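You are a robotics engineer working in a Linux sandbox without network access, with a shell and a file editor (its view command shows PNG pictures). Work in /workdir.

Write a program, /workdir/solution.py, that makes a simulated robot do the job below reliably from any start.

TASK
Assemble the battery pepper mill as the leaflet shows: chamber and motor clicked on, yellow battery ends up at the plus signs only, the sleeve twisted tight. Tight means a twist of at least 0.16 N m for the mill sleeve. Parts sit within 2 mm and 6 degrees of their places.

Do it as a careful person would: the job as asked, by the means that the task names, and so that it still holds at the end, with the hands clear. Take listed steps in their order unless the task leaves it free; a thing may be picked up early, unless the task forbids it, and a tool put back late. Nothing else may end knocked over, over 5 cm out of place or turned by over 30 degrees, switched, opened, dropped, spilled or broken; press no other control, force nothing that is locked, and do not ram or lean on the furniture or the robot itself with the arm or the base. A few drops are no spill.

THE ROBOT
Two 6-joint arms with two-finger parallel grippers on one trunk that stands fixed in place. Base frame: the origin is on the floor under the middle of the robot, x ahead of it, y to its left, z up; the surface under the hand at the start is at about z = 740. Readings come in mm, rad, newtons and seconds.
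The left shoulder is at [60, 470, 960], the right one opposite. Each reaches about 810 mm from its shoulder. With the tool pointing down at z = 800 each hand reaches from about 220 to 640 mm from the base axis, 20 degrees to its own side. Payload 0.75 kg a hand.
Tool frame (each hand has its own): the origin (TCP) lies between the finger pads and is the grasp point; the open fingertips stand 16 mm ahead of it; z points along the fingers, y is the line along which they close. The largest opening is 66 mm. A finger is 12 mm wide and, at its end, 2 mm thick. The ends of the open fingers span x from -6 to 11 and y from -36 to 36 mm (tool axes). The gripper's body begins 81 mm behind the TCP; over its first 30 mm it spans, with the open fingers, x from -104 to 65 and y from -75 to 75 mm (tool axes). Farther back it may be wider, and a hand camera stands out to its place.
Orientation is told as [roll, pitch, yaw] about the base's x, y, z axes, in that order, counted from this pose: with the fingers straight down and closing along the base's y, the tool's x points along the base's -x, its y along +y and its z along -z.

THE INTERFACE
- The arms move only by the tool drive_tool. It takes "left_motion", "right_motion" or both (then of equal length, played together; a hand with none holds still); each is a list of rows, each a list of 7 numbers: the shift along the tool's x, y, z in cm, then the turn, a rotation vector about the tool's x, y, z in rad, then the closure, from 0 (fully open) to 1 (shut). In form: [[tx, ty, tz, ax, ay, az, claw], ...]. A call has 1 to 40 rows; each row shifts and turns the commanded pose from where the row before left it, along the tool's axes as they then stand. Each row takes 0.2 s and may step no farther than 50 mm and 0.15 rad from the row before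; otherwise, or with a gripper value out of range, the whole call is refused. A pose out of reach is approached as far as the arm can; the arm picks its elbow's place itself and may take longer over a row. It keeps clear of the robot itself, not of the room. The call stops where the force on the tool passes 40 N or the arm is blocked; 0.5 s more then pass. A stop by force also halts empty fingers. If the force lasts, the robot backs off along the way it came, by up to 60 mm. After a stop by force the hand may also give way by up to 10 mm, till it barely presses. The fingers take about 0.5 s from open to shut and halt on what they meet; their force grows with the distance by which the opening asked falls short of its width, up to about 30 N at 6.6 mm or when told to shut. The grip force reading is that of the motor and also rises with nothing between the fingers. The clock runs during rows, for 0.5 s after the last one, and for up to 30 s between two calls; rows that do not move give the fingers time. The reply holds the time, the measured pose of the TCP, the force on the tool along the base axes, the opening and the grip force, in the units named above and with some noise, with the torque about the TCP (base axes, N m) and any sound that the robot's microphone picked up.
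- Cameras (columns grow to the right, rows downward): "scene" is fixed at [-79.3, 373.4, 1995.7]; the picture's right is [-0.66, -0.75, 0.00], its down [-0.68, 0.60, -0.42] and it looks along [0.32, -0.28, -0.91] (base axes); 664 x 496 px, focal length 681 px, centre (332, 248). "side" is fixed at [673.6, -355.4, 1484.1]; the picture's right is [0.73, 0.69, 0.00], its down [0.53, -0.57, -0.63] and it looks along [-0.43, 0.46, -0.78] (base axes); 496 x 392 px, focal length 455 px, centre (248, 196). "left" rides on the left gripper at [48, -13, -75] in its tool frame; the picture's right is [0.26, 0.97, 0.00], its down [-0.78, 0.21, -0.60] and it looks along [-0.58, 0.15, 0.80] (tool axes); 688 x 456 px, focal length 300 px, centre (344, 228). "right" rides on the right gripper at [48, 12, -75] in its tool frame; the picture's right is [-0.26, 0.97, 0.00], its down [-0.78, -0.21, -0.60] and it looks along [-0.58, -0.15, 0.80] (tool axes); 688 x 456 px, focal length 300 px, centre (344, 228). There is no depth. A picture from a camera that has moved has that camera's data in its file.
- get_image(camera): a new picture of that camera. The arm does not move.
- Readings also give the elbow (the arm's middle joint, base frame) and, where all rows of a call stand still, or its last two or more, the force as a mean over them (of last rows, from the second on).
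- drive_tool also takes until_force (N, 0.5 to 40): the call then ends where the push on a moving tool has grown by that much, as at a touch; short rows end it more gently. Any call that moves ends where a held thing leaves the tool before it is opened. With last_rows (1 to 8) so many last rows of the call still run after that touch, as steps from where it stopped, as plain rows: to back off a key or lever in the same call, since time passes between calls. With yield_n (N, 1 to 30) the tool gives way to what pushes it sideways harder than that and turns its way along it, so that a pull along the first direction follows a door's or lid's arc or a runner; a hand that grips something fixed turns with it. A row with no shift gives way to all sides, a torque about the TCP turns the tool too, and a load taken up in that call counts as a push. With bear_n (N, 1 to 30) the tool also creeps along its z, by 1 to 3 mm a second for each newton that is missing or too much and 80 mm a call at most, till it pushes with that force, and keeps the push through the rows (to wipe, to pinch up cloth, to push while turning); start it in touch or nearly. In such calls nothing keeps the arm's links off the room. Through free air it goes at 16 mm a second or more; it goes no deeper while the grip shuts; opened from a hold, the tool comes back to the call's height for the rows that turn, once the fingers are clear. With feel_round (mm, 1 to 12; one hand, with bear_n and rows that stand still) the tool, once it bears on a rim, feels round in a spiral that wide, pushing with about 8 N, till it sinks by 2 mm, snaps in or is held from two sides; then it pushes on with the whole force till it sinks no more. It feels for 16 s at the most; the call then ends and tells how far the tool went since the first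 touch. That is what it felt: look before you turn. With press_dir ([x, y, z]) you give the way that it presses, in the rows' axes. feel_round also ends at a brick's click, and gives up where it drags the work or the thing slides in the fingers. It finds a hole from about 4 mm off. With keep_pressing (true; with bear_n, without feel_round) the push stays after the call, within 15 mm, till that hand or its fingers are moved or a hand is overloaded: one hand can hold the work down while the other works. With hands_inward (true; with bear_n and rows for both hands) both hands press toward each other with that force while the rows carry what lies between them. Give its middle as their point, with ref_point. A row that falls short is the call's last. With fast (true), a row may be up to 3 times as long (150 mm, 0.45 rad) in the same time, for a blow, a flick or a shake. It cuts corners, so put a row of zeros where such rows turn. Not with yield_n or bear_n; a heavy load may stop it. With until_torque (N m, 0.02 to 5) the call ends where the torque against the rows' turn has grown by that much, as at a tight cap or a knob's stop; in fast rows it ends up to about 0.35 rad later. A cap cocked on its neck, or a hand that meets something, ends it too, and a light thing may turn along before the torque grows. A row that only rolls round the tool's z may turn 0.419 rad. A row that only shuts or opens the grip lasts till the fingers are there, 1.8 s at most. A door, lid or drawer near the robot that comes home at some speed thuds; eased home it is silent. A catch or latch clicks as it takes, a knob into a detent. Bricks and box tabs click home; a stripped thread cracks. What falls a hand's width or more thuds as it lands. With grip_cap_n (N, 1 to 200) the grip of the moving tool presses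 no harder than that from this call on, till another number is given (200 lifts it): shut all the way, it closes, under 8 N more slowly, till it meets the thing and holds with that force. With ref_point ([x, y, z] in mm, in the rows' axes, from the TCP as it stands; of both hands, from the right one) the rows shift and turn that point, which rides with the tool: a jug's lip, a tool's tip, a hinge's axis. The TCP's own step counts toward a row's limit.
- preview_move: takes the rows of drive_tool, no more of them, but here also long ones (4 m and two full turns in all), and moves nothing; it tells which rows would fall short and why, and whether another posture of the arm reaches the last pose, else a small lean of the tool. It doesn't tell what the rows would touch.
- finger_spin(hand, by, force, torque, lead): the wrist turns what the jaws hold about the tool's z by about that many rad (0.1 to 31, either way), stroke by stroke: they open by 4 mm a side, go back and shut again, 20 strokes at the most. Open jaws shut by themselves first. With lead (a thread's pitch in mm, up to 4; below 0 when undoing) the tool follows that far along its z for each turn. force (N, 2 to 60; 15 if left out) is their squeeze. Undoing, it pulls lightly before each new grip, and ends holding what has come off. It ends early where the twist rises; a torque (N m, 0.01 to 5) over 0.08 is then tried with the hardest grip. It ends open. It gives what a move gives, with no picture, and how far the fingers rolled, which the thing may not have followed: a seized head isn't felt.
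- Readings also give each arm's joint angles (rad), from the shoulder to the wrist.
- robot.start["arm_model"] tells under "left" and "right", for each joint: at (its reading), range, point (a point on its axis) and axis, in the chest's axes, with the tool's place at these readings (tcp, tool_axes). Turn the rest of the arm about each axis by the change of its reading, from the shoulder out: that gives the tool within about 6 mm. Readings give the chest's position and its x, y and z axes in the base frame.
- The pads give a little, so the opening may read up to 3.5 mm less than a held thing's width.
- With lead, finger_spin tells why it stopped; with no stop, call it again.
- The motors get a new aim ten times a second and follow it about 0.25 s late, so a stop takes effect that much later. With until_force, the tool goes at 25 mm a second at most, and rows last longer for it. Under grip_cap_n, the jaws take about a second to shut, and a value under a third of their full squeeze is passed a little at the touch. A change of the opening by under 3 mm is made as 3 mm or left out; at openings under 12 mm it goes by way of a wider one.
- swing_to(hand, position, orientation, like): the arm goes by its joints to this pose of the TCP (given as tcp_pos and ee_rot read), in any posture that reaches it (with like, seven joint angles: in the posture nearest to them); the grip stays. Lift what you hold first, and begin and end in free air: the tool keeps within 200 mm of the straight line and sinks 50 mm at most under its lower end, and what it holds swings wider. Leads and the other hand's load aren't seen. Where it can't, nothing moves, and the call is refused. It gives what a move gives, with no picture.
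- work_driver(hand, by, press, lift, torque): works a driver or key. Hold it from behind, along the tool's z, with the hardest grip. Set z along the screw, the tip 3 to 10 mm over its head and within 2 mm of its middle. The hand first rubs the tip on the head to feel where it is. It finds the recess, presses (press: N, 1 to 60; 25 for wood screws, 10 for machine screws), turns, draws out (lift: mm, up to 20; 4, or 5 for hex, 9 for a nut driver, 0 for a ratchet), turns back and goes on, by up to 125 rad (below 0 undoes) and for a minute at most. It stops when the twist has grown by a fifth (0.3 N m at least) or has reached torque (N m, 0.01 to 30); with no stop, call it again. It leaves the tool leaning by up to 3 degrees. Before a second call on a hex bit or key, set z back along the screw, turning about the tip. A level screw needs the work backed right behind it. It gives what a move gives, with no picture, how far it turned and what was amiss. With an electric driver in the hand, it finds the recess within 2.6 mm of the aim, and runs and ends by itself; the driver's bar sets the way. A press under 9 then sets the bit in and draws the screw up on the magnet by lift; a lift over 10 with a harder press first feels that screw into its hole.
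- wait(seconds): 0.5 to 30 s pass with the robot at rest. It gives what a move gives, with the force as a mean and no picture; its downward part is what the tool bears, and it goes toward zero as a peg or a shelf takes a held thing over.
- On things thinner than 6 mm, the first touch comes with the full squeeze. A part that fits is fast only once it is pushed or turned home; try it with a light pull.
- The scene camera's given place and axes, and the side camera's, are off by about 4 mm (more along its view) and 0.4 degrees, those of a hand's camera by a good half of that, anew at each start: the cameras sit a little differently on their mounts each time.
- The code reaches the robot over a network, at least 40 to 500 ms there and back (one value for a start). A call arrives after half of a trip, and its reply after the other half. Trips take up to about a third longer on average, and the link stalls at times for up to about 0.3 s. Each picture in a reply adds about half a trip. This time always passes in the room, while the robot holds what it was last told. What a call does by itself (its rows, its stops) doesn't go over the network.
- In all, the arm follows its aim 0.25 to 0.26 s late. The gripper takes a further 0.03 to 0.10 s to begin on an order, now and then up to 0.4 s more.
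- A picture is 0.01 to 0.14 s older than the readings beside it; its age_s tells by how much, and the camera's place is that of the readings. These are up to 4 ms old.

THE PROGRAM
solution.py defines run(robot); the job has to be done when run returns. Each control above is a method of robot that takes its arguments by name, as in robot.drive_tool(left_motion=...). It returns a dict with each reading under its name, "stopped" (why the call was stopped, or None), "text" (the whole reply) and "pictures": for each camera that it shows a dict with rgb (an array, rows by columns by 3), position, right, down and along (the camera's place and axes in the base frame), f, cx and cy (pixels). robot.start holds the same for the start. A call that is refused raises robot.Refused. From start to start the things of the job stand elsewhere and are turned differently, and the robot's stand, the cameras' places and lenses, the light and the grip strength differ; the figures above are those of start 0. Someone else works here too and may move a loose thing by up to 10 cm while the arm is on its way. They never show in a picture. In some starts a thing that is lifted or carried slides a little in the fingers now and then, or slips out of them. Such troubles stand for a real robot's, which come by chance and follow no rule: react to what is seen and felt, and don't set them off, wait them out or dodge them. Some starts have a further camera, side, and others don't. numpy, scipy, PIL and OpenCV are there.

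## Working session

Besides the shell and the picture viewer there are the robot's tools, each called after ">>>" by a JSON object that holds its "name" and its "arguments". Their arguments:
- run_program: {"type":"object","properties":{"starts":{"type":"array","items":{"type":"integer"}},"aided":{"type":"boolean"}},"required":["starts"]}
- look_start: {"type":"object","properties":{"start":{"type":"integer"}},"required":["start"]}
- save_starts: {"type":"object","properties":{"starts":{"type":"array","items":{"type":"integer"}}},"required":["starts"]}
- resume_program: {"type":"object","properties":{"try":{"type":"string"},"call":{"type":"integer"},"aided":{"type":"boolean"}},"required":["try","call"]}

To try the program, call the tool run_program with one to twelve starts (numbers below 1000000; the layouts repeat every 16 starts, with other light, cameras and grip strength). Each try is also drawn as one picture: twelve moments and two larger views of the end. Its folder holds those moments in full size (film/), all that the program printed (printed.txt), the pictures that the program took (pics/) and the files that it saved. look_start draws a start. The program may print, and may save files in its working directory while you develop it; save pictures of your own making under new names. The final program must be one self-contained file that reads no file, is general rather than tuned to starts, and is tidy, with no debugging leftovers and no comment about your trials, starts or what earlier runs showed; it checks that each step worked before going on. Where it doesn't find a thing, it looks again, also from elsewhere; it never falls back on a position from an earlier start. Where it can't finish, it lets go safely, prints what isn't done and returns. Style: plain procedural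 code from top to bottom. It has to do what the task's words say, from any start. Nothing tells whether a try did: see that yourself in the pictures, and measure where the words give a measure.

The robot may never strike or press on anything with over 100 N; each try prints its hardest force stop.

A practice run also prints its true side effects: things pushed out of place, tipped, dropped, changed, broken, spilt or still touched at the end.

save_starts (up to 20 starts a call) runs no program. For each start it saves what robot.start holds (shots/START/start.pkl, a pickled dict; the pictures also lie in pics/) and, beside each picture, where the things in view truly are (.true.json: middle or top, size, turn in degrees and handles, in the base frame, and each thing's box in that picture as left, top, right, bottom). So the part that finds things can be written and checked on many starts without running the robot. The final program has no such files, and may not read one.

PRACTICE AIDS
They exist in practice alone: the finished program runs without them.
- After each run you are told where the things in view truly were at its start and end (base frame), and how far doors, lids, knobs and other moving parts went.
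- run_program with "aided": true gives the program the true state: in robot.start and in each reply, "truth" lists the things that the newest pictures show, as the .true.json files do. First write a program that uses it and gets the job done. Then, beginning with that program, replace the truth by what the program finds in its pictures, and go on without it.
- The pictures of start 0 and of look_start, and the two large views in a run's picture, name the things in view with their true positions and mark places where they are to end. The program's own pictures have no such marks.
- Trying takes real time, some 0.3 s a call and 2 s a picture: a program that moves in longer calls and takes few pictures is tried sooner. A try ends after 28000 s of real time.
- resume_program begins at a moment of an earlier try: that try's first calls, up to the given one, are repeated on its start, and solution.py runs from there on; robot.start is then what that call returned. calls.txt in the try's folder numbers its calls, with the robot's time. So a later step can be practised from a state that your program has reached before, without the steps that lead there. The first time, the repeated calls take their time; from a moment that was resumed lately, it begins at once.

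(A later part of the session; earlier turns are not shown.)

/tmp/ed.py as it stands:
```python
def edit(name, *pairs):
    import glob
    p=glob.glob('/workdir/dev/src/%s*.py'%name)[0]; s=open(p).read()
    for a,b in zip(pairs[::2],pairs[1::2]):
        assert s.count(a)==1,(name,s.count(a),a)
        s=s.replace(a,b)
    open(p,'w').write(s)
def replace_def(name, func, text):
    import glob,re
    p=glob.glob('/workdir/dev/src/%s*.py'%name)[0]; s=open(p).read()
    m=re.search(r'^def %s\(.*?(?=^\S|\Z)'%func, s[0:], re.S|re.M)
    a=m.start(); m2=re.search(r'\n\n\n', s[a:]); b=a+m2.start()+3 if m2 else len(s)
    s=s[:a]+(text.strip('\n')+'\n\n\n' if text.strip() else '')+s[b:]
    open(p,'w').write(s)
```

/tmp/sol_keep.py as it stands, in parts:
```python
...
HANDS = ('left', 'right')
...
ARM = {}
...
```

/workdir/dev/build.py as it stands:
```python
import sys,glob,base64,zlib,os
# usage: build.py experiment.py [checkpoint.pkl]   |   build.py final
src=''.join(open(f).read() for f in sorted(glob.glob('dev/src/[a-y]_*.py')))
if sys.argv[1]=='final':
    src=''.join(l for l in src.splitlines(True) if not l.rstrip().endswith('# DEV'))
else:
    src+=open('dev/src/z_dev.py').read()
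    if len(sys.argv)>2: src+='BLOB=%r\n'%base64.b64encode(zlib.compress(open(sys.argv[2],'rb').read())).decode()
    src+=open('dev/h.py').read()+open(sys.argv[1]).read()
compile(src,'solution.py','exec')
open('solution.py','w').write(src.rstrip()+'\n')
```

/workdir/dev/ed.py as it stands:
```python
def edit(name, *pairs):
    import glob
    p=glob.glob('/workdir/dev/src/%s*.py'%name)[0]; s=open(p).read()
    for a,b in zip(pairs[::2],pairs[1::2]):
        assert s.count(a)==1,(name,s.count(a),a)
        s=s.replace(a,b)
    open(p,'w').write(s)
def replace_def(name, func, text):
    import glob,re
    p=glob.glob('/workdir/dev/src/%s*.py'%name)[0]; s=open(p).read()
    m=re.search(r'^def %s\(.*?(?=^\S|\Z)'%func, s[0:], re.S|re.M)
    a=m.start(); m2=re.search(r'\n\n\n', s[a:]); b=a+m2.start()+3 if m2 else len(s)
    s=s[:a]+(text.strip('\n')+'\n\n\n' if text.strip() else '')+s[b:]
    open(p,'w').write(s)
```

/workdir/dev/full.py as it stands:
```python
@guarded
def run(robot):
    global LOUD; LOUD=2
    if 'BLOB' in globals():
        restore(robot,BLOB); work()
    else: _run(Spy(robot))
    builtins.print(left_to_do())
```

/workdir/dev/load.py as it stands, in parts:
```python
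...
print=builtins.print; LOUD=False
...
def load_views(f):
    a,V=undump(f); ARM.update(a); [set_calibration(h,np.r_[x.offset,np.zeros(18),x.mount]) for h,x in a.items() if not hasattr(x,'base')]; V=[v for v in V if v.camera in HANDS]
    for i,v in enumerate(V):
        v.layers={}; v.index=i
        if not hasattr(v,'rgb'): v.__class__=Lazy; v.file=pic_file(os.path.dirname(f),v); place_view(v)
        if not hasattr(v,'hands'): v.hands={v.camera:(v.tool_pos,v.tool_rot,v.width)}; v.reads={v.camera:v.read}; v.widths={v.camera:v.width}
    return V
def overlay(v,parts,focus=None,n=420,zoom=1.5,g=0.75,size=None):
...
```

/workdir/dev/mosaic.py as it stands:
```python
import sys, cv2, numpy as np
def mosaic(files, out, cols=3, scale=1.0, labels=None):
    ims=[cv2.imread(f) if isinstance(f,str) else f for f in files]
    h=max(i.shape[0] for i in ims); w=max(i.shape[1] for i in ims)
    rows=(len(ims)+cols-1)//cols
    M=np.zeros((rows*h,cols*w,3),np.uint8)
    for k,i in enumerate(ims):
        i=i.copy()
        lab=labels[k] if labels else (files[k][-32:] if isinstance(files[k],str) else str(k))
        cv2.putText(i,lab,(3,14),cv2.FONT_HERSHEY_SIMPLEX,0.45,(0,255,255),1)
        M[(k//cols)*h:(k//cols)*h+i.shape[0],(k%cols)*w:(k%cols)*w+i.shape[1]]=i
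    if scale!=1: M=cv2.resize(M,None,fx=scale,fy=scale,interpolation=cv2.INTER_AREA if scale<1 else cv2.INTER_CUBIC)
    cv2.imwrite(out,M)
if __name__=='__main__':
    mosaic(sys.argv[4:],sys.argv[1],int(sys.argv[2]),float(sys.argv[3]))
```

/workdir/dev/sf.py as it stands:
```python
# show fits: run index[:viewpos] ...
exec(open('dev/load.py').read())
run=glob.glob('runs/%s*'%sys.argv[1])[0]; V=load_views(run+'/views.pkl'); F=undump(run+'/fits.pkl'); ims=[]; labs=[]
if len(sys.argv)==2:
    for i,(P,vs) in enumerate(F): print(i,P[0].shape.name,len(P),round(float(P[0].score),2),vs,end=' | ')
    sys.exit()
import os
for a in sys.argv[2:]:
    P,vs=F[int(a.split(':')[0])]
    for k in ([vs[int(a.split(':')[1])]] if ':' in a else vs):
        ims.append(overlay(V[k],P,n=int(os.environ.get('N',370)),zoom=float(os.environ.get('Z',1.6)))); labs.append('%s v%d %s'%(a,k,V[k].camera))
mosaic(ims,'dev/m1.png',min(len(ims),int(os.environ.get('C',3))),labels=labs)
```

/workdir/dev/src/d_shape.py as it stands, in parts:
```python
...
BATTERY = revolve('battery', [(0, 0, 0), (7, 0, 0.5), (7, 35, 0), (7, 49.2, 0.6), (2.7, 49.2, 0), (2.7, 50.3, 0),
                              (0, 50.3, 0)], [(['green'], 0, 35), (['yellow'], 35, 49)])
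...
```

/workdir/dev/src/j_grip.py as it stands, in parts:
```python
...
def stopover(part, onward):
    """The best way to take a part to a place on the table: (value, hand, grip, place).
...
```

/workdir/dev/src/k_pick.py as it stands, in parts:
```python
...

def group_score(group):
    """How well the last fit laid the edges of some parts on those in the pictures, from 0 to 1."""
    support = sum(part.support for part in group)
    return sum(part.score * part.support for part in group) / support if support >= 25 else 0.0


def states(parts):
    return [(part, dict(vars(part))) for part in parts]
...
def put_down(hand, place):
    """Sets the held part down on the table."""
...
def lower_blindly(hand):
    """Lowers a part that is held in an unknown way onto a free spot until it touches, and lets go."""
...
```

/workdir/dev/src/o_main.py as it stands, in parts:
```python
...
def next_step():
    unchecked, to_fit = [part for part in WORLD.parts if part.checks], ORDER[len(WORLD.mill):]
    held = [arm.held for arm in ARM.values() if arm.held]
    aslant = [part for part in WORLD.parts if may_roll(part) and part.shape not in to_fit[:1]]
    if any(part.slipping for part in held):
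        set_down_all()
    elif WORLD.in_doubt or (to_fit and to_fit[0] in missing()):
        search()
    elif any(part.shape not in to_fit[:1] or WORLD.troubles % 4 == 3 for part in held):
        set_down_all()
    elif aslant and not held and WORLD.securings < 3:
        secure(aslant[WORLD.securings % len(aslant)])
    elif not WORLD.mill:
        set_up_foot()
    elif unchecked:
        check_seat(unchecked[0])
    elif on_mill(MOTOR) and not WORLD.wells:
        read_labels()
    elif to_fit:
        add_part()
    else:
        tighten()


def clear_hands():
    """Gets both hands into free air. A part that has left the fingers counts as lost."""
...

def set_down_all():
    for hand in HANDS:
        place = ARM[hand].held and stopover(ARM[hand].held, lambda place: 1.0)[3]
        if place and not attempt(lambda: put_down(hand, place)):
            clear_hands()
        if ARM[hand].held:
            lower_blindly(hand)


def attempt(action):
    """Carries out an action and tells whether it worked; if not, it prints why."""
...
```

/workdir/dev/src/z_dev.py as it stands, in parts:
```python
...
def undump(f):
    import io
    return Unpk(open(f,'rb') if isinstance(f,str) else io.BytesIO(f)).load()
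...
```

```bash
cd /workdir; f(){ grep -v "DEV labels" runs/044_start$1/log.txt | grep -B$3 -A${4:-1} -E "^$2 s:" | cut -c1-${W:-230}; echo ------; }; f 242 1780 14; f 242 1838 8; f 242 1892 6;  f 248 1451 8; grep -v "DEV fit\|DEV labels" runs/044_start242/log.txt | grep -A22 "^1892 s" | cut -c1-200
```

```text
DEV fit [('foot', 0.0, 0), ('burr ring', 0.0, 0), ('burr shaft', 0.0, 0), ('chamber', 0.0, 0), ('motor', 0.11, 136), ('battery', 0.05, 44), ('battery', 0.12, 35), ('battery', 0.01, 27), ('battery', 0.19, 30)] [[5.5, -3.1, 0.2, 0.1
DEV fit [('foot', 0.0, 0), ('burr ring', 0.0, 0), ('burr shaft', 0.0, 0), ('chamber', 0.0, 0), ('motor', 0.1, 136), ('battery', 0.05, 44), ('battery', 0.17, 35), ('battery', 0.01, 27), ('battery', 0.21, 31)] [[-0.3, 0.2, -0.1, -0.
DEV fit [('foot', 0.0, 0), ('burr ring', 0.0, 0), ('burr shaft', 0.0, 0), ('chamber', 0.0, 0), ('motor', 0.13, 123), ('battery', 0.11, 47), ('battery', 0.04, 37), ('battery', 0.03, 29), ('battery', 0.22, 33)] [[4.8, 1.7, 0.1, -0.1
DEV fit [('foot', 0.0, 0), ('burr ring', 0.0, 0), ('burr shaft', 0.0, 0), ('chamber', 0.0, 0), ('motor', 0.14, 124), ('battery', 0.1, 47), ('battery', 0.1, 37), ('battery', 0.08, 28), ('battery', 0.28, 33)] [[0.4, -1.4, -0.0, 0.0,
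DEV fit [('foot', 0.0, 0), ('burr ring', 0.0, 0), ('burr shaft', 0.0, 0), ('chamber', 0.0, 0), ('motor', 0.06, 120), ('battery', 0.23, 45), ('battery', 0.04, 36), ('battery', 0.06, 27), ('battery', 0.05, 28)] [[-1.4, 2.0, -0.0, -0
DEV fit [('foot', 0.0, 0), ('burr ring', 0.0, 0), ('burr shaft', 0.0, 0), ('chamber', 0.0, 0), ('motor', 0.06, 120), ('battery', 0.23, 45), ('battery', 0.04, 36), ('battery', 0.06, 27), ('battery', 0.05, 28)] [[-0.0, -0.0, 0.0, -0
DEV fit [('foot', 0.0, 0), ('burr ring', 0.0, 0), ('burr shaft', 0.0, 0), ('chamber', 0.0, 0), ('motor', 0.24, 138), ('battery', 0.18, 42), ('battery', 0.11, 34), ('battery', 0.13, 26), ('battery', 0.11, 30)] [[6.6, 7.5, 0.2, -0.3
DEV fit [('foot', 0.0, 0), ('burr ring', 0.0, 0), ('burr shaft', 0.0, 0), ('chamber', 0.0, 0), ('motor', 0.29, 138), ('battery', 0.48, 44), ('battery', 0.42, 35), ('battery', 0.25, 26), ('battery', 0.24, 30)] [[-0.5, 2.0, -0.5, 0.
DEV fit [('foot', 0.0, 0), ('burr ring', 0.0, 0), ('burr shaft', 0.0, 0), ('chamber', 0.0, 0), ('motor', 0.29, 137), ('battery', 0.5, 44), ('battery', 0.41, 35), ('battery', 0.26, 26), ('battery', 0.25, 30)] [[-6.8, 8.8, -0.7, -0.
DEV fit [('foot', 0.0, 0), ('burr ring', 0.0, 0), ('burr shaft', 0.0, 0), ('chamber', 0.0, 0), ('motor', 0.28, 137), ('battery', 0.49, 44), ('battery', 0.42, 35), ('battery', 0.26, 26), ('battery', 0.23, 30)] [[-0.4, 0.1, -0.1, 0.
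DEV locate battery 9 2 0.33 0.10 0.11 0.14 0.09 0.33 0.32 best 0.33 [-0.6 -1.5 -0.6] 0.5
DEV fit [('sleeve', 0.59, 335), ('foot', 0.0, 0), ('burr ring', 0.0, 0), ('burr shaft', 0.0, 0), ('chamber', 0.0, 0), ('motor', 0.3, 136), ('battery', 0.49, 44), ('battery', 0.45, 35), ('battery', 0.26, 26), ('battery', 0.22, 30)]
DEV glide 14.7(3.4,0.0|0) 12.1(1.4,0.0|2) 8.5(0.2,0.0|3) 5.4(0.6,0.0|4) 4.3(0.5,0.0|2) 3.4(0.6,0.0|3) 0.8(0.8,0.0|3) -0.5(0.4,0.0|3)
DEV fit [('sleeve', 0.55, 539), ('foot', 0.0, 0), ('burr ring', 0.0, 0), ('burr shaft', 0.0, 0), ('chamber', 0.0, 0), ('motor', 0.32, 257), ('battery', 0.33, 82), ('battery', 0.09, 47), ('battery', 0.13, 34), ('battery', 0.28, 60)
1780 s: the pictures do not show the mill and its next part as they should be
CHECKPOINT 23 call 928 t 1788.2
------
DEV fit [('foot', 0.0, 0), ('burr ring', 0.0, 0), ('burr shaft', 0.0, 0), ('chamber', 0.0, 0), ('motor', 0.21, 111), ('battery', 0.29, 47), ('battery', 0.16, 29), ('battery', 0.34, 26), ('battery', 0.32, 26)] [[5.1, 9.0, -0.5, -0.
DEV fit [('foot', 0.0, 0), ('burr ring', 0.0, 0), ('burr shaft', 0.0, 0), ('chamber', 0.0, 0), ('motor', 0.27, 110), ('battery', 0.36, 49), ('battery', 0.16, 29), ('battery', 0.34, 27), ('battery', 0.26, 26)] [[-0.1, 1.8, 0.4, 0.0
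DEV fit [('foot', 0.0, 0), ('burr ring', 0.0, 0), ('burr shaft', 0.0, 0), ('chamber', 0.0, 0), ('motor', 0.21, 112), ('battery', 0.34, 47), ('battery', 0.16, 29), ('battery', 0.21, 26), ('battery', 0.27, 26)] [[-7.6, 8.1, -0.7, -0
DEV fit [('foot', 0.0, 0), ('burr ring', 0.0, 0), ('burr shaft', 0.0, 0), ('chamber', 0.0, 0), ('motor', 0.25, 110), ('battery', 0.39, 47), ('battery', 0.15, 29), ('battery', 0.28, 27), ('battery', 0.24, 26)] [[-0.1, 2.0, 0.3, -0.
DEV locate battery 9 2 0.29 0.11 0.29 0.29 0.11 0.28 0.27 best 0.29 [-1.6  1.   0.3] 0.2
DEV fit [('sleeve', 0.55, 371), ('foot', 0.0, 0), ('burr ring', 0.0, 0), ('burr shaft', 0.0, 0), ('chamber', 0.0, 0), ('motor', 0.29, 110), ('battery', 0.38, 49), ('battery', 0.17, 29), ('battery', 0.34, 27), ('battery', 0.23, 27)
DEV glide 15.4(2.9,0.0|-4) 16.8(1.7,0.0|-3) 13.0(1.3,0.0|-4) 13.4(1.4,3.6|-2) 12.8(1.0,6.4|-1) 7.9(0.6,0.0|-3) 5.3(2.1,0.0|-0) 4.7(0.5,1.0|2) 3.6(0.3,0.0|2) 3.4(0.9,1.3|2) 2.7(1.0,0.0|2) -0.7(0.9,0.0|2)
DEV fit [('sleeve', 0.58, 566), ('foot', 0.0, 0), ('burr ring', 0.0, 0), ('burr shaft', 0.0, 0), ('chamber', 0.0, 0), ('motor', 0.31, 227), ('battery', 0.27, 94), ('battery', 0.13, 67), ('battery', 0.24, 49), ('battery', 0.27, 62)
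1838 s: the pictures do not show the mill and its next part as they should be
CHECKPOINT 24 call 961 t 1846.5
------
DEV fit [('foot', 0.0, 0), ('burr ring', 0.0, 0), ('burr shaft', 0.0, 0), ('chamber', 0.0, 0), ('motor', 0.06, 142), ('battery', 0.3, 42), ('battery', 0.02, 34), ('battery', 0.01, 30), ('battery', 0.08, 26)] [[3.7, -1.9, -0.1, 0.1
DEV fit [('foot', 0.0, 0), ('burr ring', 0.0, 0), ('burr shaft', 0.0, 0), ('chamber', 0.0, 0), ('motor', 0.06, 142), ('battery', 0.29, 42), ('battery', 0.02, 34), ('battery', 0.0, 29), ('battery', 0.09, 26)] [[-0.0, -0.1, -0.1, -0
DEV locate battery 9 2 0.35 0.13 0.12 0.12 0.34 0.14 0.09 best 0.35 [-1.4  1.3 -0.3] 0.4
DEV fit [('sleeve', 0.56, 342), ('foot', 0.0, 0), ('burr ring', 0.0, 0), ('burr shaft', 0.0, 0), ('chamber', 0.0, 0), ('motor', 0.29, 133), ('battery', 0.5, 45), ('battery', 0.39, 36), ('battery', 0.39, 30), ('battery', 0.24, 26)]
DEV glide 14.8(0.8,0.0|0) 9.5(0.6,0.0|4) 7.1(0.4,0.0|3) 4.7(0.6,0.0|2) 3.6(0.6,0.0|4) 1.8(0.4,0.0|3) -0.4(1.3,0.0|2)
DEV fit [('sleeve', 0.52, 548), ('foot', 0.0, 0), ('burr ring', 0.0, 0), ('burr shaft', 0.0, 0), ('chamber', 0.0, 0), ('motor', 0.31, 255), ('battery', 0.3, 83), ('battery', 0.11, 38), ('battery', 0.21, 46), ('battery', 0.26, 48)]
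1892 s: the pictures do not show the mill and its next part as they should be
CHECKPOINT 25 call 990 t 1900.4
------
DEV fit [('foot', 0.26, 52), ('burr ring', 0.0, 0), ('burr shaft', 0.0, 0), ('chamber', 0.64, 81), ('motor', 0.28, 245), ('battery', 0.56, 42), ('battery', 0.45, 36), ('battery', 0.28, 30), ('battery', 0.23, 27)] [[0.1, 2.3, -0.5,
DEV locate battery 9 2 0.37 0.37 0.14 0.14 0.37 0.37 0.37 best 0.37 [-0.1 -1.7 -1.2] 0.2
DEV fit [('sleeve', 0.46, 275), ('foot', 0.24, 51), ('burr ring', 0.0, 0), ('burr shaft', 0.0, 0), ('chamber', 0.65, 81), ('motor', 0.28, 245), ('battery', 0.54, 42), ('battery', 0.52, 34), ('battery', 0.3, 30), ('battery', 0.27, 
DEV glide 15.2(3.8,0.0|2) 15.0(2.0,0.0|4) 13.3(1.1,0.0|4) 9.7(0.6,0.0|4) 7.3(1.1,0.0|4) 4.8(0.9,0.0|4) 3.7(0.3,0.0|3) 1.7(0.6,0.0|3) 0.5(0.5,0.0|4) -0.2(0.7,0.0|4)
DEV fit [('sleeve', 0.55, 470), ('foot', 0.29, 52), ('burr ring', 0.0, 0), ('burr shaft', 0.0, 0), ('chamber', 0.62, 85), ('motor', 0.28, 357), ('battery', 0.34, 82), ('battery', 0.09, 37), ('battery', 0.17, 38), ('battery', 0.27,
DEV lined [True, True, True] [-0.8 -1.1 -1.8] 0.55 0.31
DEV glide -3.6(2.9,0.0|2)
DEV fit [('sleeve', 0.49, 577), ('foot', 0.0, 0), ('burr ring', 0.0, 0), ('burr shaft', 0.0, 0), ('chamber', 0.0, 0), ('motor', 0.32, 238), ('battery', 0.31, 77), ('battery', 0.09, 45), ('battery', 0.18, 29), ('battery', 0.28, 34)
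1451 s: the pictures do not show the mill and its next part as they should be
CHECKPOINT 23 call 986 t 1465.3
------
1892 s: the pictures do not show the mill and its next part as they should be
CHECKPOINT 25 call 990 t 1900.4
=== mill 9 [305.3  56.  740. ] cpu 303 MB 480
DEV locate sleeve 1 1 0.34 0.34 0.34 0.14 0.06 0.00 0.05 0.03 0.04 0.00 0.05 0.13 best 0.34 [0.1 0.  0.2] 0.1
DEV glide 42.4(2.4,0.0|1) 33.0(2.7,0.0|5) 33.2(0.5,0.0|5) 24.5(0.7,0.0|6) 17.8(0.5,0.0|6) 14.4(1.0,0.0|4) 10.3(0.7,0.0|5) 6.7(0.5,0.0|5) 4.6(0.3,0.0|4) 4.8(0.8,1.7|4) 1.7(0.2,0.0|5) 1.7(0.3,1.5|5) 1.8
CHECKPOINT 26 call 1014 t 1940.9
=== mill 9 [305.3  56.  740. ] cpu 307 MB 480
DEV locate sleeve 1 2 0.48 0.49 0.47 0.47 0.48 0.16 0.48 best 0.48 [ 0.3  0.1 -1. ] 0.0
DEV examine sleeve [(0.48, 436, 0), (0.48, 433, 0), (0.23, 559, 180), (0.23, 558, 180)] [-0.  0. -0.] [ 456.3 -104.1  821.5]
DEV plan sleeve 0.76 right (45, 4) 1959.5
DEV locate sleeve 1 1 0.51 0.54 0.51 0.28 0.50 0.49 0.54 best 0.51 [ 1.3 -0.8 -0.4] 0.1
DEV glide 86.2(0.3,0.0|1) 76.7(2.0,0.0|3) 69.3(2.0,0.0|4) 61.4(0.6,0.0|3) 53.4(0.3,0.0|3) 46.0(0.4,0.0|4) 37.7(1.0,0.0|4) 29.1(1.2,0.0|4) 20.9(1.1,0.0|4) 16.0(0.4,0.0|4) 10.9(1.2,0.0|5) 8.9(0.8,0.0|5)
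DEV centre c0.4,-1.0 c1.0,0.2 c0.4,0.4
DEV closed sleeve 51.2 30.9
DEV locate sleeve 1 1 0.44 0.44 0.44 0.20 0.24 0.08 0.10 0.07 0.02 0.09 0.03 0.00 best 0.44 [ 0.1 -0.1  0.3] 0.5
DEV locate sleeve 1 1 0.48 0.48 0.49 0.26 0.33 0.08 0.07 0.07 0.03 0.07 0.03 0.00 best 0.48 [-0.4  0.1 -0.1] 0.6
DEV locate battery 9 2 0.31 0.10 0.32 0.12 0.13 0.10 0.31 best 0.31 [ 0.   1.5 -0.2] 0.3
DEV glide 12.3(6.3,0.0|2) 14.6(2.1,0.0|3) 11.8(0.7,0.0|4) 8.7(0.8,0.0|4) 6.8(0.5,0.0|2) 4.1(0.3,0.0|4) -0.3(0.7,0.0|-1)
DEV lined [True, True, True] [ 0.1  0.4 -0.2] 0.55 0.35
DEV glide 26.3(1.7,0.0|0) 21.3(0.4,0.0|4) 14.6(0.3,0.0|2) 12.3(0.4,0.0|4) 8.8(0.2,0.0|4) 6.2(0.2,0.0|3) 4.5(0.3,0.0|4) 3.3(1.6,0.0|3) 0.9(1.1,0.0|4) -0.2(0.8,0.0|2)
DEV glide 91.8(0.9,0.0|2) 84.4(0.4,0.0|4) 76.5(0.4,0.0|5) 68.4(0.9,0.0|4) 60.8(0.5,0.0|4) 52.0(0.9,0.0|4) 44.0(0.4,0.0|5) 36.3(0.5,0.0|4) 27.8(0.3,0.0|5) 20.9(0.0,0.0|4) 16.1(0.3,0.0|3) 11.4(0.6,0.0|3
DEV height 0.2 entry 91 goal 0.0 [-0.1 -2.   4.8]
CHECKPOINT 27 call 1102 t 2082.2
```

```bash
cd /workdir; f(){ grep -v "DEV fit\|DEV labels" runs/044_start$1/log.txt | grep -B$3 -A${4:-1} -E "^$2 s:" | cut -c1-${W:-330}; echo ------; }; f 244 873 9 14; f 246 921 9 14; f 246 212 5 3
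```

```text
DEV centre c0.4,-0.4
DEV closed motor 43.5 25.7
DEV locate motor 1 1 0.52 0.52 0.25 0.24 0.07 0.07 0.10 0.05 0.07 0.05 0.05 0.05 best 0.52 [0.2 0.1 2. ] 0.2
DEV locate motor 1 1 0.51 0.51 0.28 0.18 0.10 0.10 0.16 0.07 0.08 0.06 0.05 0.07 best 0.51 [-0. -0. -0.] 0.1
DEV locate chamber 4 2 0.56 0.42 0.56 0.56 0.56 0.51 0.50 best 0.56 [-0.5  4.5 -0.1] 0.3
DEV glide 17.6(6.2,0.0|-0) 15.1(1.0,0.0|2) 10.8(1.2,0.0|3) 6.6(1.4,0.0|2) 4.7(0.5,0.0|2) 2.3(0.9,0.0|2) 0.9(0.6,0.0|2) -0.6(0.8,0.0|1)
DEV lined [True, True, True] [ 0.1  0.5 -0.1] 0.46 0.43
DEV glide 19.4(1.2,0.0|0) 14.5(0.9,0.0|1) 12.6(2.0,0.0|7) 12.5(2.3,3.1|7)
DEV height 10.5 entry 7 goal -2.0 [-7.3 10.   2.7]
873 s: the motor stops 10 mm over its place
CHECKPOINT 11 call 528 t 878.9
=== mill 4 [346.9  65.7 739.9] cpu 121 MB 449
DEV plan motor 1.0 left (0, 4) 878.9
DEV locate motor 1 1 0.43 0.43 0.20 0.10 0.08 0.09 0.13 0.08 0.05 0.05 0.04 0.05 best 0.43 [ 0.1 -0.   0.1] 0.1
DEV locate chamber 4 2 0.47 0.26 0.26 0.37 0.47 0.46 0.47 best 0.47 [ 0.5 -4.7 -0.1] 0.1
DEV glide 15.7(5.2,0.0|-1) 16.1(3.3,0.0|-2) 15.5(1.2,0.0|-2) 11.7(0.8,0.0|1) 10.1(1.5,0.0|1) 6.9(0.5,0.0|4) 5.5(1.8,0.0|4) 3.1(0.4,0.0|4) 2.1(0.4,0.0|5) 0.2(0.4,0.0|4)
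DEV lined [True, True, True] [-0.5 -0.3  0.1] 0.43 0.52
DEV glide 17.7(1.4,0.0|1) 13.4(1.9,0.0|4) 8.6(0.6,0.0|4) 7.6(0.4,0.0|3) 5.3(0.6,0.0|3) 3.7(0.9,0.0|4) 3.2(0.5,1.0|4)
DEV height 1.2 entry 7 goal -2.0 [-3.8  5.   5.1]
DEV press 4 [ 0.   0.1 -0.1] [ 0.1  0.1 -0.1] [-6.3  9.3  6.9]
DEV press 8 [ 0.  -0.  -0.2] [ 0.1  0.1 -0.1] [-3.7  5.3 12.9]
DEV press 12 [ 0.1 -0.  -0.3] [ 0.1  0.1 -0.1] [-5.1  5.4 16.7]
   #567 drive_tool {}: heard: snap
DEV press 16 [-0.1  0.6 -1.3] [0.2 0.2 0. ] [ 0.3 -2.7 22.6]
------
DEV centre c0.0,0.8 c0.4,0.3
DEV closed motor 43.4 25.7
DEV locate motor 1 1 0.48 0.38 0.47 0.17 0.13 0.09 0.10 0.09 0.04 0.07 0.05 0.06 best 0.48 [-0.1 -0.2  0. ] 0.5
DEV locate motor 1 1 0.48 0.48 0.48 0.23 0.24 0.09 0.10 0.08 0.07 0.07 0.09 0.06 best 0.48 [-1.8  0.1  2.1] 0.3
DEV locate chamber 4 2 0.66 0.60 0.66 0.66 0.65 0.59 0.66 best 0.66 [ 0.4  1.4 -0.3] 0.3
DEV glide 17.4(2.9,0.0|1) 17.3(2.7,0.0|1) 17.5(2.0,0.0|2) 12.6(1.3,0.0|4) 8.3(1.0,0.0|5) 5.7(0.3,0.0|3) 4.6(0.2,0.0|4) 2.8(0.7,0.0|4) 1.5(0.1,0.0|5) -0.2(0.4,0.0|4)
DEV lined [True, True, True] [ 0.6 -0.1 -0. ] 0.44 0.62
DEV glide 19.0(1.6,0.0|3) 14.4(0.2,0.0|4) 10.6(0.9,0.0|2) 10.0(0.8,2.1|5)
DEV height 8.0 entry 7 goal -2.0 [-1.1  2.8  5.4]
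921 s: the motor stops 8 mm over its place
CHECKPOINT 13 call 660 t 926.8
=== mill 4 [371.6  86.6 739.6] cpu 139 MB 489
DEV plan motor 1.0 left (44, 4) 926.8
DEV locate motor 1 1 0.47 0.47 0.47 0.29 0.25 0.12 0.12 0.12 0.09 0.07 0.07 0.07 best 0.47 [-0.3 -0.1  0.2] 0.6
DEV locate chamber 4 2 0.66 0.64 0.64 0.64 0.64 0.62 0.62 best 0.66 [ 0.1 -0.7 -0.3] 0.3
DEV glide 14.6(4.2,0.0|3) 13.3(4.2,0.0|1) 14.5(0.5,0.0|3) 10.5(1.1,0.0|1) 7.5(0.9,0.0|2) 6.6(1.2,0.0|2) 4.8(0.4,0.0|4) 2.3(1.1,0.0|2) -0.2(1.0,0.0|3)
DEV lined [True, True, True] [-0.6  0.6  0.2] 0.41 0.57
DEV glide 19.6(2.7,0.0|1) 19.9(1.3,0.0|2) 16.1(1.0,0.0|3) 10.8(0.5,0.0|2) 8.2(0.2,0.0|2) 7.3(0.5,0.0|4) 5.4(0.8,0.0|4) 4.4(0.6,0.0|2) 3.7(1.6,0.0|4) 3.6(1.8,1.3|7)
DEV height 1.6 entry 7 goal -2.0 [-0.2 -1.2  5.5]
DEV press 4 [-0.2  0.1 -0.3] [ 0.1 -0.  -0.1] [ 1.2 -0.9 10.2]
DEV press 8 [-0.2  0.  -0.4] [-0.1 -0.   0.1] [ 0.9 -2.  14.7]
DEV press 12 [-0.3 -0.1 -0.6] [-0.2  0.1  0.1] [ 0.6 -2.  18.7]
   #700 drive_tool {}: heard: snap
DEV press 16 [-0.3  0.3 -1.4] [ 0.1  0.3 -0.2] [-0.5  1.7 21.3]
------
DEV closed motor 43.8 26.2
DEV locate motor 1 1 0.46 0.41 0.46 0.18 0.16 0.14 0.10 0.11 0.09 0.00 0.07 0.00 best 0.46 [ 0.4 -0.   0.6] 0.8
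DEV locate foot 1 1 0.60 best 0.60 [-0.8  2.2 -1.3] 0.3
DEV locate motor 1 1 0.44 0.43 0.34 0.21 0.12 0.17 0.10 0.12 0.09 0.00 0.07 0.00 best 0.44 [ 0.7 -0.1 -0.3] 0.8
DEV glide 42.8(0.2,0.0|2) 34.8(0.5,0.0|4) 27.1(0.3,0.0|4) 19.5(0.9,0.0|2) 16.0(1.8,0.0|3) 12.9(1.8,0.0|3) 7.4(0.7,0.0|4) 7.2(0.7,1.6|8)
212 s: something is in the way where the motor is to be set down
CHECKPOINT 2 call 143 t 221.3
=== mill 0 [] cpu 57 MB 447
DEV board 0.45 [380. 346. 750.] (190, 200)
------
```

```bash
cd /workdir; python3 dev/sf.py 044_start242 | tr '|' '\n' | grep -n "sleeve 10" | head -12
```

```text
2851: 2850 sleeve 10 0.59 [164, 165] 
2852: 2851 sleeve 10 0.55 [166, 167, 168] 
2971: 2970 sleeve 10 0.55 [170, 171] 
2972: 2971 sleeve 10 0.58 [172, 173, 174] 
3091: 3090 sleeve 10 0.56 [176, 177] 
3092: 3091 sleeve 10 0.52 [178, 179, 180] 
3452: 3451 sleeve 10 0.57 [187, 188] 
3453: 3452 sleeve 10 0.55 [189, 190, 191] 
3480: 3479 sleeve 10 0.67 [192, 193] 
```

```bash
cd /workdir; cat > /tmp/c5.py <<'E'
exec(open('dev/load.py').read())
run='runs/044_start242'
V=load_views(run+'/views.pkl'); F=undump(run+'/fits.pkl'); ims=[]
for k in (2851,3091):
    P,vs=F[k]
    print([(p.shape.name,round(float(p.score),2)) for p in P])
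    for i in vs:
        ims.append(overlay(V[i],P,focus=P[-1],size=55,n=480))
mosaic(ims,'dev/m1.png',3)
E
python3 /tmp/c5.py
```

```text
[('sleeve', 0.55), ('foot', 0.0), ('burr ring', 0.0), ('burr shaft', 0.0), ('chamber', 0.0), ('motor', 0.32), ('battery', 0.33), ('battery', 0.09), ('battery', 0.13), ('battery', 0.28)]
[('sleeve', 0.52), ('foot', 0.0), ('burr ring', 0.0), ('burr shaft', 0.0), ('chamber', 0.0), ('motor', 0.31), ('battery', 0.3), ('battery', 0.11), ('battery', 0.21), ('battery', 0.26)]
```

View /workdir/dev/m1.png

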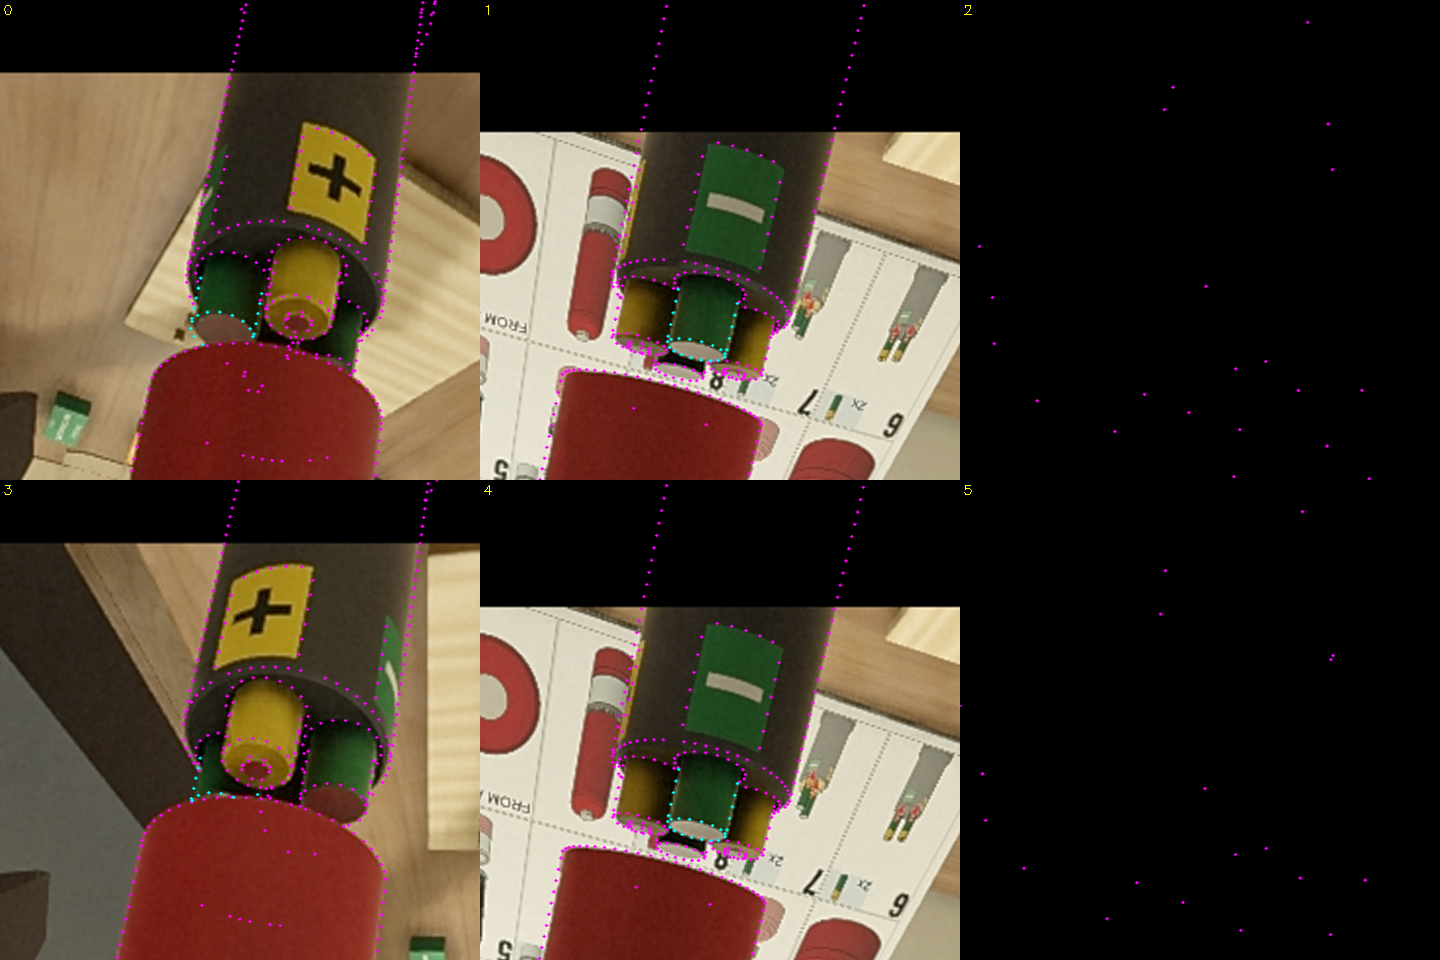

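```bash
cd /workdir; python3 - <<'E'
import glob,re,collections,numpy as np
H=collections.defaultdict(list);L=collections.defaultdict(list)
for f in glob.glob('runs/04[34]*/log.txt')+glob.glob('runs/039*/log.txt'):
    for l in open(f):
        m=re.match(r'DEV locate (.*?) (\d+) (\d+) ((?:\d\.\d\d )+)best (\d\.\d\d)',l)
        if m and int(m[2])>1:
            s=[float(x) for x in m[4].split()]
            H[m[1],int(m[2])].append(max(s))
            L[m[1],int(m[2])]+=[x for x in s if x<max(s)-.1]
for k in sorted(H,key=lambda k:k[1]):
    print(k,len(H[k]),np.sort(H[k])[:8],np.median(H[k]),'wrong',np.percentile(L[k] or [0],[50,75,90]).round(2))
E
grep -h "DEV lined" runs/04[34]*/log.txt | awk '{print $NF}' | sort | uniq -c | head -12
```

```text
('burr ring', 2) 64 [0.47 0.5  0.5  0.5  0.5  0.5  0.51 0.51] 0.55 wrong [0.27 0.37 0.41]
('burr shaft', 3) 62 [0.03 0.42 0.44 0.44 0.46 0.46 0.46 0.47] 0.51 wrong [0.22 0.33 0.39]
('chamber', 4) 141 [0.04 0.04 0.05 0.05 0.05 0.05 0.05 0.06] 0.53 wrong [0.26 0.29 0.38]
('motor', 5) 161 [0.02 0.02 0.03 0.03 0.03 0.03 0.03 0.03] 0.43 wrong [0.16 0.22 0.29]
('battery', 6) 79 [0.02 0.02 0.02 0.02 0.02 0.03 0.03 0.03] 0.46 wrong [0.13 0.16 0.2 ]
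('battery', 7) 63 [0.02 0.02 0.03 0.04 0.04 0.04 0.32 0.35] 0.46 wrong [0.12 0.17 0.2 ]
('battery', 8) 70 [0.02 0.02 0.02 0.02 0.02 0.03 0.03 0.04] 0.415 wrong [0.13 0.17 0.19]
('battery', 9) 72 [0.01 0.02 0.03 0.03 0.04 0.04 0.04 0.04] 0.385 wrong [0.12 0.13 0.15]
('sleeve', 10) 145 [0.44 0.44 0.46 0.47 0.47 0.47 0.47 0.48] 0.54 wrong [0.18 0.21 0.25]
      1 0.29
      1 0.3
      3 0.31
      3 0.32
      2 0.33
      6 0.34
      3 0.35
      2 0.36
      2 0.37
      3 0.38
      5 0.39
      4 0.4
```

```bash
cd /workdir; grep -v "DEV fit\|DEV labels" runs/044_start246/log.txt | sed -n 18,80p | cut -c1-260; grep -h "DEV glide" -A1 runs/04[34]*/log.txt | grep -B1 "in the way" | cut -c1-300
```

```text
DEV found chamber [([422.0, 328.0, 773.0], 0.65), ([224.0, -360.0, 763.0], 0.31)]
DEV found burr shaft [([497.0, 186.0, 770.0], 0.66)]
CHECKPOINT 1 call 84 t 131.8
=== mill 0 [] cpu 45 MB 447
DEV secure motor 0.36402012434944764 left (array([275. , 180. , 792.5]), array([0., 0., 1.]))
DEV locate motor 1 2 0.38 0.37 0.37 0.37 0.38 0.37 0.37 best 0.38 [-0.4 -0.1  0.6] 0.2
DEV examine motor [(0.38, 582, 98), (0.22, 524, 82)] [ 0. -0.  0.] [372.2 212.2 769.1]
DEV locate motor 1 1 0.42 0.42 0.25 0.44 0.20 0.24 0.24 best 0.42 [ 0.4  0.6 -0.4] 0.0
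DEV glide 67.1(0.6,0.0|-2) 60.5(1.4,0.0|4) 52.0(1.0,0.0|4) 44.2(0.8,0.0|3) 36.1(1.0,0.0|3) 27.9(0.1,0.0|3) 20.9(0.4,0.0|4) 15.6(0.2,0.0|4) 11.3(0.3,0.0|4) 8.4(0.5,0.0|3) 6.8(0.2,0.0|4) 4.9(0.4,0.0|4) 2.3(0.4,0.0|4) 1.1(0.5,0.0|2) -0.4(0.5,0.0|2)
DEV centre c-0.5,0.3
DEV closed motor 43.8 26.2
DEV locate motor 1 1 0.46 0.41 0.46 0.18 0.16 0.14 0.10 0.11 0.09 0.00 0.07 0.00 best 0.46 [ 0.4 -0.   0.6] 0.8
DEV locate foot 1 1 0.60 best 0.60 [-0.8  2.2 -1.3] 0.3
DEV locate motor 1 1 0.44 0.43 0.34 0.21 0.12 0.17 0.10 0.12 0.09 0.00 0.07 0.00 best 0.44 [ 0.7 -0.1 -0.3] 0.8
DEV glide 42.8(0.2,0.0|2) 34.8(0.5,0.0|4) 27.1(0.3,0.0|4) 19.5(0.9,0.0|2) 16.0(1.8,0.0|3) 12.9(1.8,0.0|3) 7.4(0.7,0.0|4) 7.2(0.7,1.6|8)
212 s: something is in the way where the motor is to be set down
CHECKPOINT 2 call 143 t 221.3
=== mill 0 [] cpu 57 MB 447
DEV board 0.45 [380. 346. 750.] (190, 200)
DEV board 0.33 [ 360. -100.  750.] (200, 200)
DEV next board 0.13
DEV locate sleeve 1 5 0.71 best 0.71 [-0.2 -0.  -0.1] 0.0
DEV locate foot 1 5 0.73 best 0.73 [ 0.7 -2.   1.4] 0.0
DEV locate battery 1 5 0.54 best 0.54 [-0.2 -0.  -0.1] 0.0
DEV locate battery 1 5 0.53 best 0.53 [-0.2  0.2 -0.4] 0.1
DEV locate battery 1 5 0.49 best 0.49 [-0.1 -0.2  0.2] 0.0
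DEV locate battery 1 5 0.55 best 0.55 [-0.1 -0.  -0.3] 0.0
DEV locate burr ring 1 5 0.65 best 0.65 [ 0.1 -0.  -0.2] 0.0
DEV locate chamber 1 5 0.62 best 0.62 [-0.2  0.4 -0.7] 0.2
DEV locate burr shaft 1 5 0.54 best 0.54 [0.1 0.1 0. ] 0.1
CHECKPOINT 3 call 223 t 333.4
=== mill 0 [] cpu 69 MB 480
DEV locate motor 1 1 0.22 0.12 0.35 0.09 0.21 0.07 0.07 0.09 0.06 0.00 0.06 0.00 best 0.35 [4.7 0.3 7.4] 7.8
339 s: the motor has slid in the fingers
DEV glide 107.3(1.1,0.0|4) 98.8(0.6,0.0|4) 91.2(0.4,0.0|4) 83.1(0.3,0.0|4) 75.0(0.4,0.0|4) 66.8(1.1,0.0|4) 58.4(1.1,0.0|5) 51.5(0.6,0.0|4) 44.3(1.5,0.0|8) 35.8(1.0,0.0|5) 27.7(0.3,0.0|7) 21.8(0.8,0.0|7) 16.5(0.4,0.0|8) 11.6(0.4,0.0|7) 8.7(0.4,0.0|8) 7.0(0.5,0.
372 s: the motor is not where it was taken to be
CHECKPOINT 4 call 256 t 375.0
=== mill 0 [] cpu 72 MB 480
DEV board 0.5 [380. 346. 750.] (190, 200)
DEV board 0.37 [ 360. -100.  750.] (200, 200)
DEV next board 0.12
DEV locate sleeve 1 5 0.70 best 0.70 [ 0.  -0.1  0.3] 0.1
DEV locate foot 1 5 0.64 best 0.64 [ 0.1 -0.5 -0.1] 0.0
DEV locate battery 1 5 0.50 best 0.50 [ 0.   0.2 -0.3] 0.0
DEV locate battery 1 5 0.53 best 0.53 [ 0.  -0.   0.2] 0.1
DEV locate battery 1 5 0.49 best 0.49 [ 0.1  0.  -0. ] 0.0
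DEV locate battery 1 5 0.55 best 0.55 [0.  0.2 0.3] 0.0
DEV locate burr ring 1 5 0.68 best 0.68 [-0.   0.1  0.3] 0.1
DEV locate chamber 1 5 0.63 best 0.63 [ 0.6 -0.5 -0.5] 0.2
DEV locate burr shaft 1 5 0.53 best 0.53 [ 0.1 -0.2 -0.1] 0.3
DEV found motor [([329.0, 422.0, 771.0], 0.58)]
CHECKPOINT 5 call 339 t 491.6
=== mill 0 [] cpu 86 MB 489
DEV foot [373.  83. 741.] [373.  83. 741.]
DEV locate foot 1 2 0.54 0.52 0.53 0.44 0.54 0.53 0.53 best 0.54 [-0.   0.2 -0.6] 0.1
DEV examine foot [(0.54, 496, 0), (0.54, 496, 0), (0.43, 264, 179), (0.25, 273, 180)] [-0. -0. -0.] [372.8  82.7 760.6]
CHECKPOINT 6 call 346 t 504.3
=== mill 1 [372.9  82.8 740.1] cpu 88 MB 489
DEV locate burr ring 1 2 0.71 0.17 0.17 0.71 0.70 0.34 0.08 best 0.71 [-0.2  0.6 -1.5] 0.6
DEV examine burr ring [(0.26, 255, 28), (0.38, 246, 33), (0.72, 255, 31), (0.41, 256, 28), (0.29, 253, 32), (0.22, 253, 33), (0.29, 244, 32), (0.27, 246, 33), (0.72, 255, 31), (0.22, 258, 151), (0.38, 249, 146), (0.72, 263, 149), (0.39, 270, 152), (0.28, 259, 
DEV plan burr ring 0.84 left (30, 11.5) 518.0
DEV locate burr ring 1 1 0.77 0.13 0.13 0.77 0.09 0.16 0.15 best 0.77 [0.1 0.6 0. ] 0.1
DEV glide 36.3(2.6,0.0|4) 35.4(2.1,0.0|4) 27.8(0.5,0.0|4) 20.6(0.7,0.0|5) 14.8(1.4,0.0|4) 10.7(1.6,0.0|5) 7.9(0.2,0.0|4) 6.4(0.5,0.0|4) 5.5(0.5,0.0|4) 2.8(1.0,0.0|3) 1.6(1.4,0.0|5) 0.9(2.0,0.0|4) -0.1(1.2,0.0|3)
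DEV glide 42.8(0.2,0.0|2) 34.8(0.5,0.0|4) 27.1(0.3,0.0|4) 19.5(0.9,0.0|2) 16.0(1.8,0.0|3) 12.9(1.8,0.0|3) 7.4(0.7,0.0|4) 7.2(0.7,1.6|8)
212 s: something is in the way where the motor is to be set down
```

View /workdir/runs/044_start246/film.png

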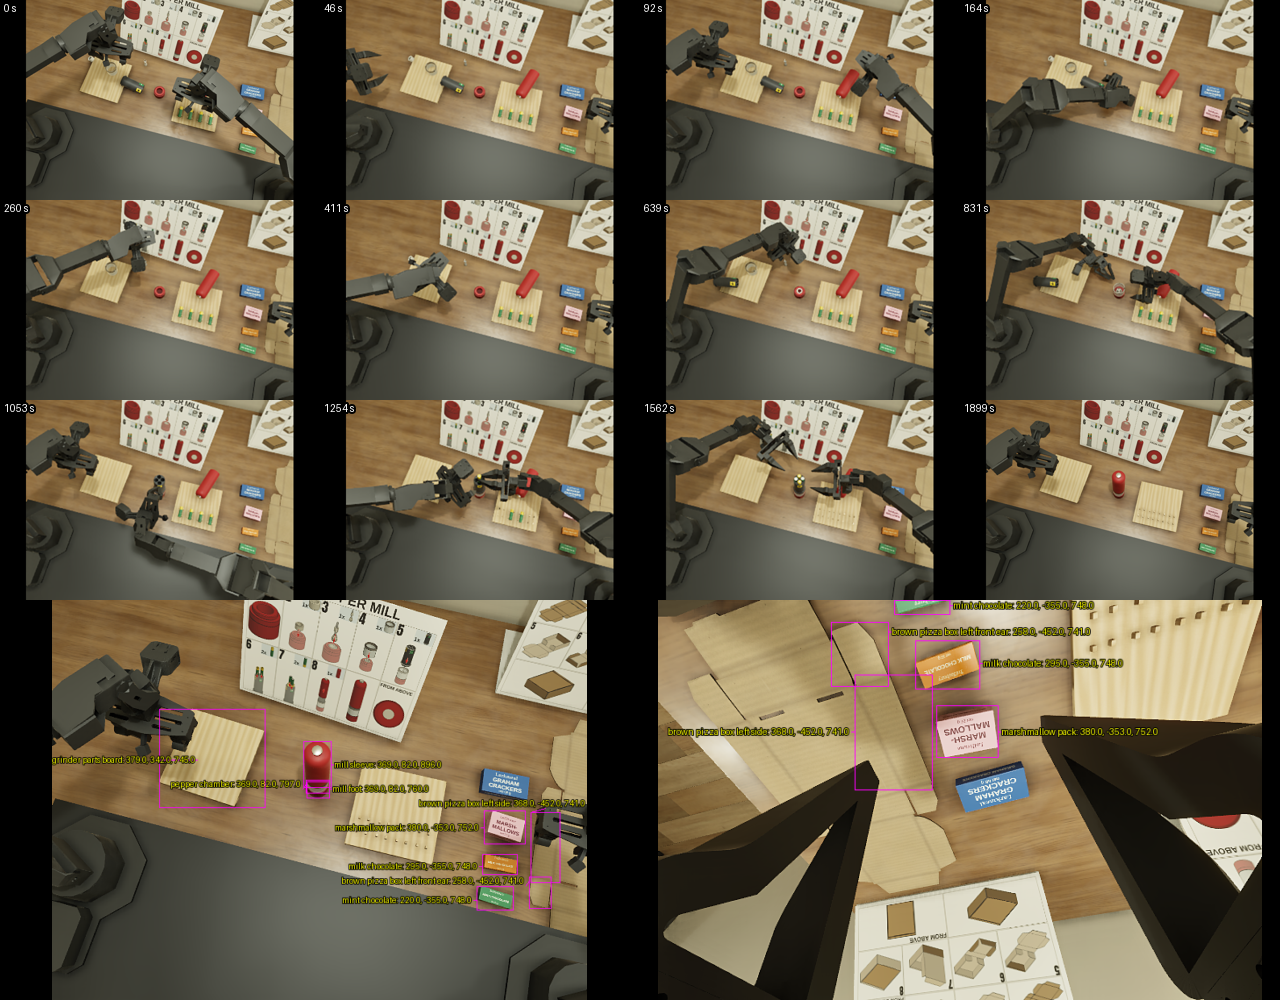

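```bash
cd /workdir; cat > /tmp/e.py <<'E'
exec(open('/workdir/dev/ed.py').read())
replace_def('k_','group_score','''
def group_score(group):
    """How well the last fit laid some parts' edges on those in the pictures. Batteries shade one another."""
    support = sum(part.support for part in group)
    shade = max(0.9 + 0.1 * sum(part.shape is BATTERY and part.support > 0 for part in group), 1)
    return shade * sum(part.score * part.support for part in group) / support if support >= 25 else 0.0
''')
replace_def('o_','set_down_all','''
def set_down_all():
    for hand in HANDS:
        for _ in range(2):
            place = ARM[hand].held and stopover(ARM[hand].held, lambda place: 1.0)[3]
            if place and not attempt(lambda: put_down(hand, place)):
                clear_hands()
        if ARM[hand].held:
            lower_blindly(hand)
''')
E
python3 /tmp/e.py; python3 dev/build.py dev/full.py
```

```text
(no output)
```

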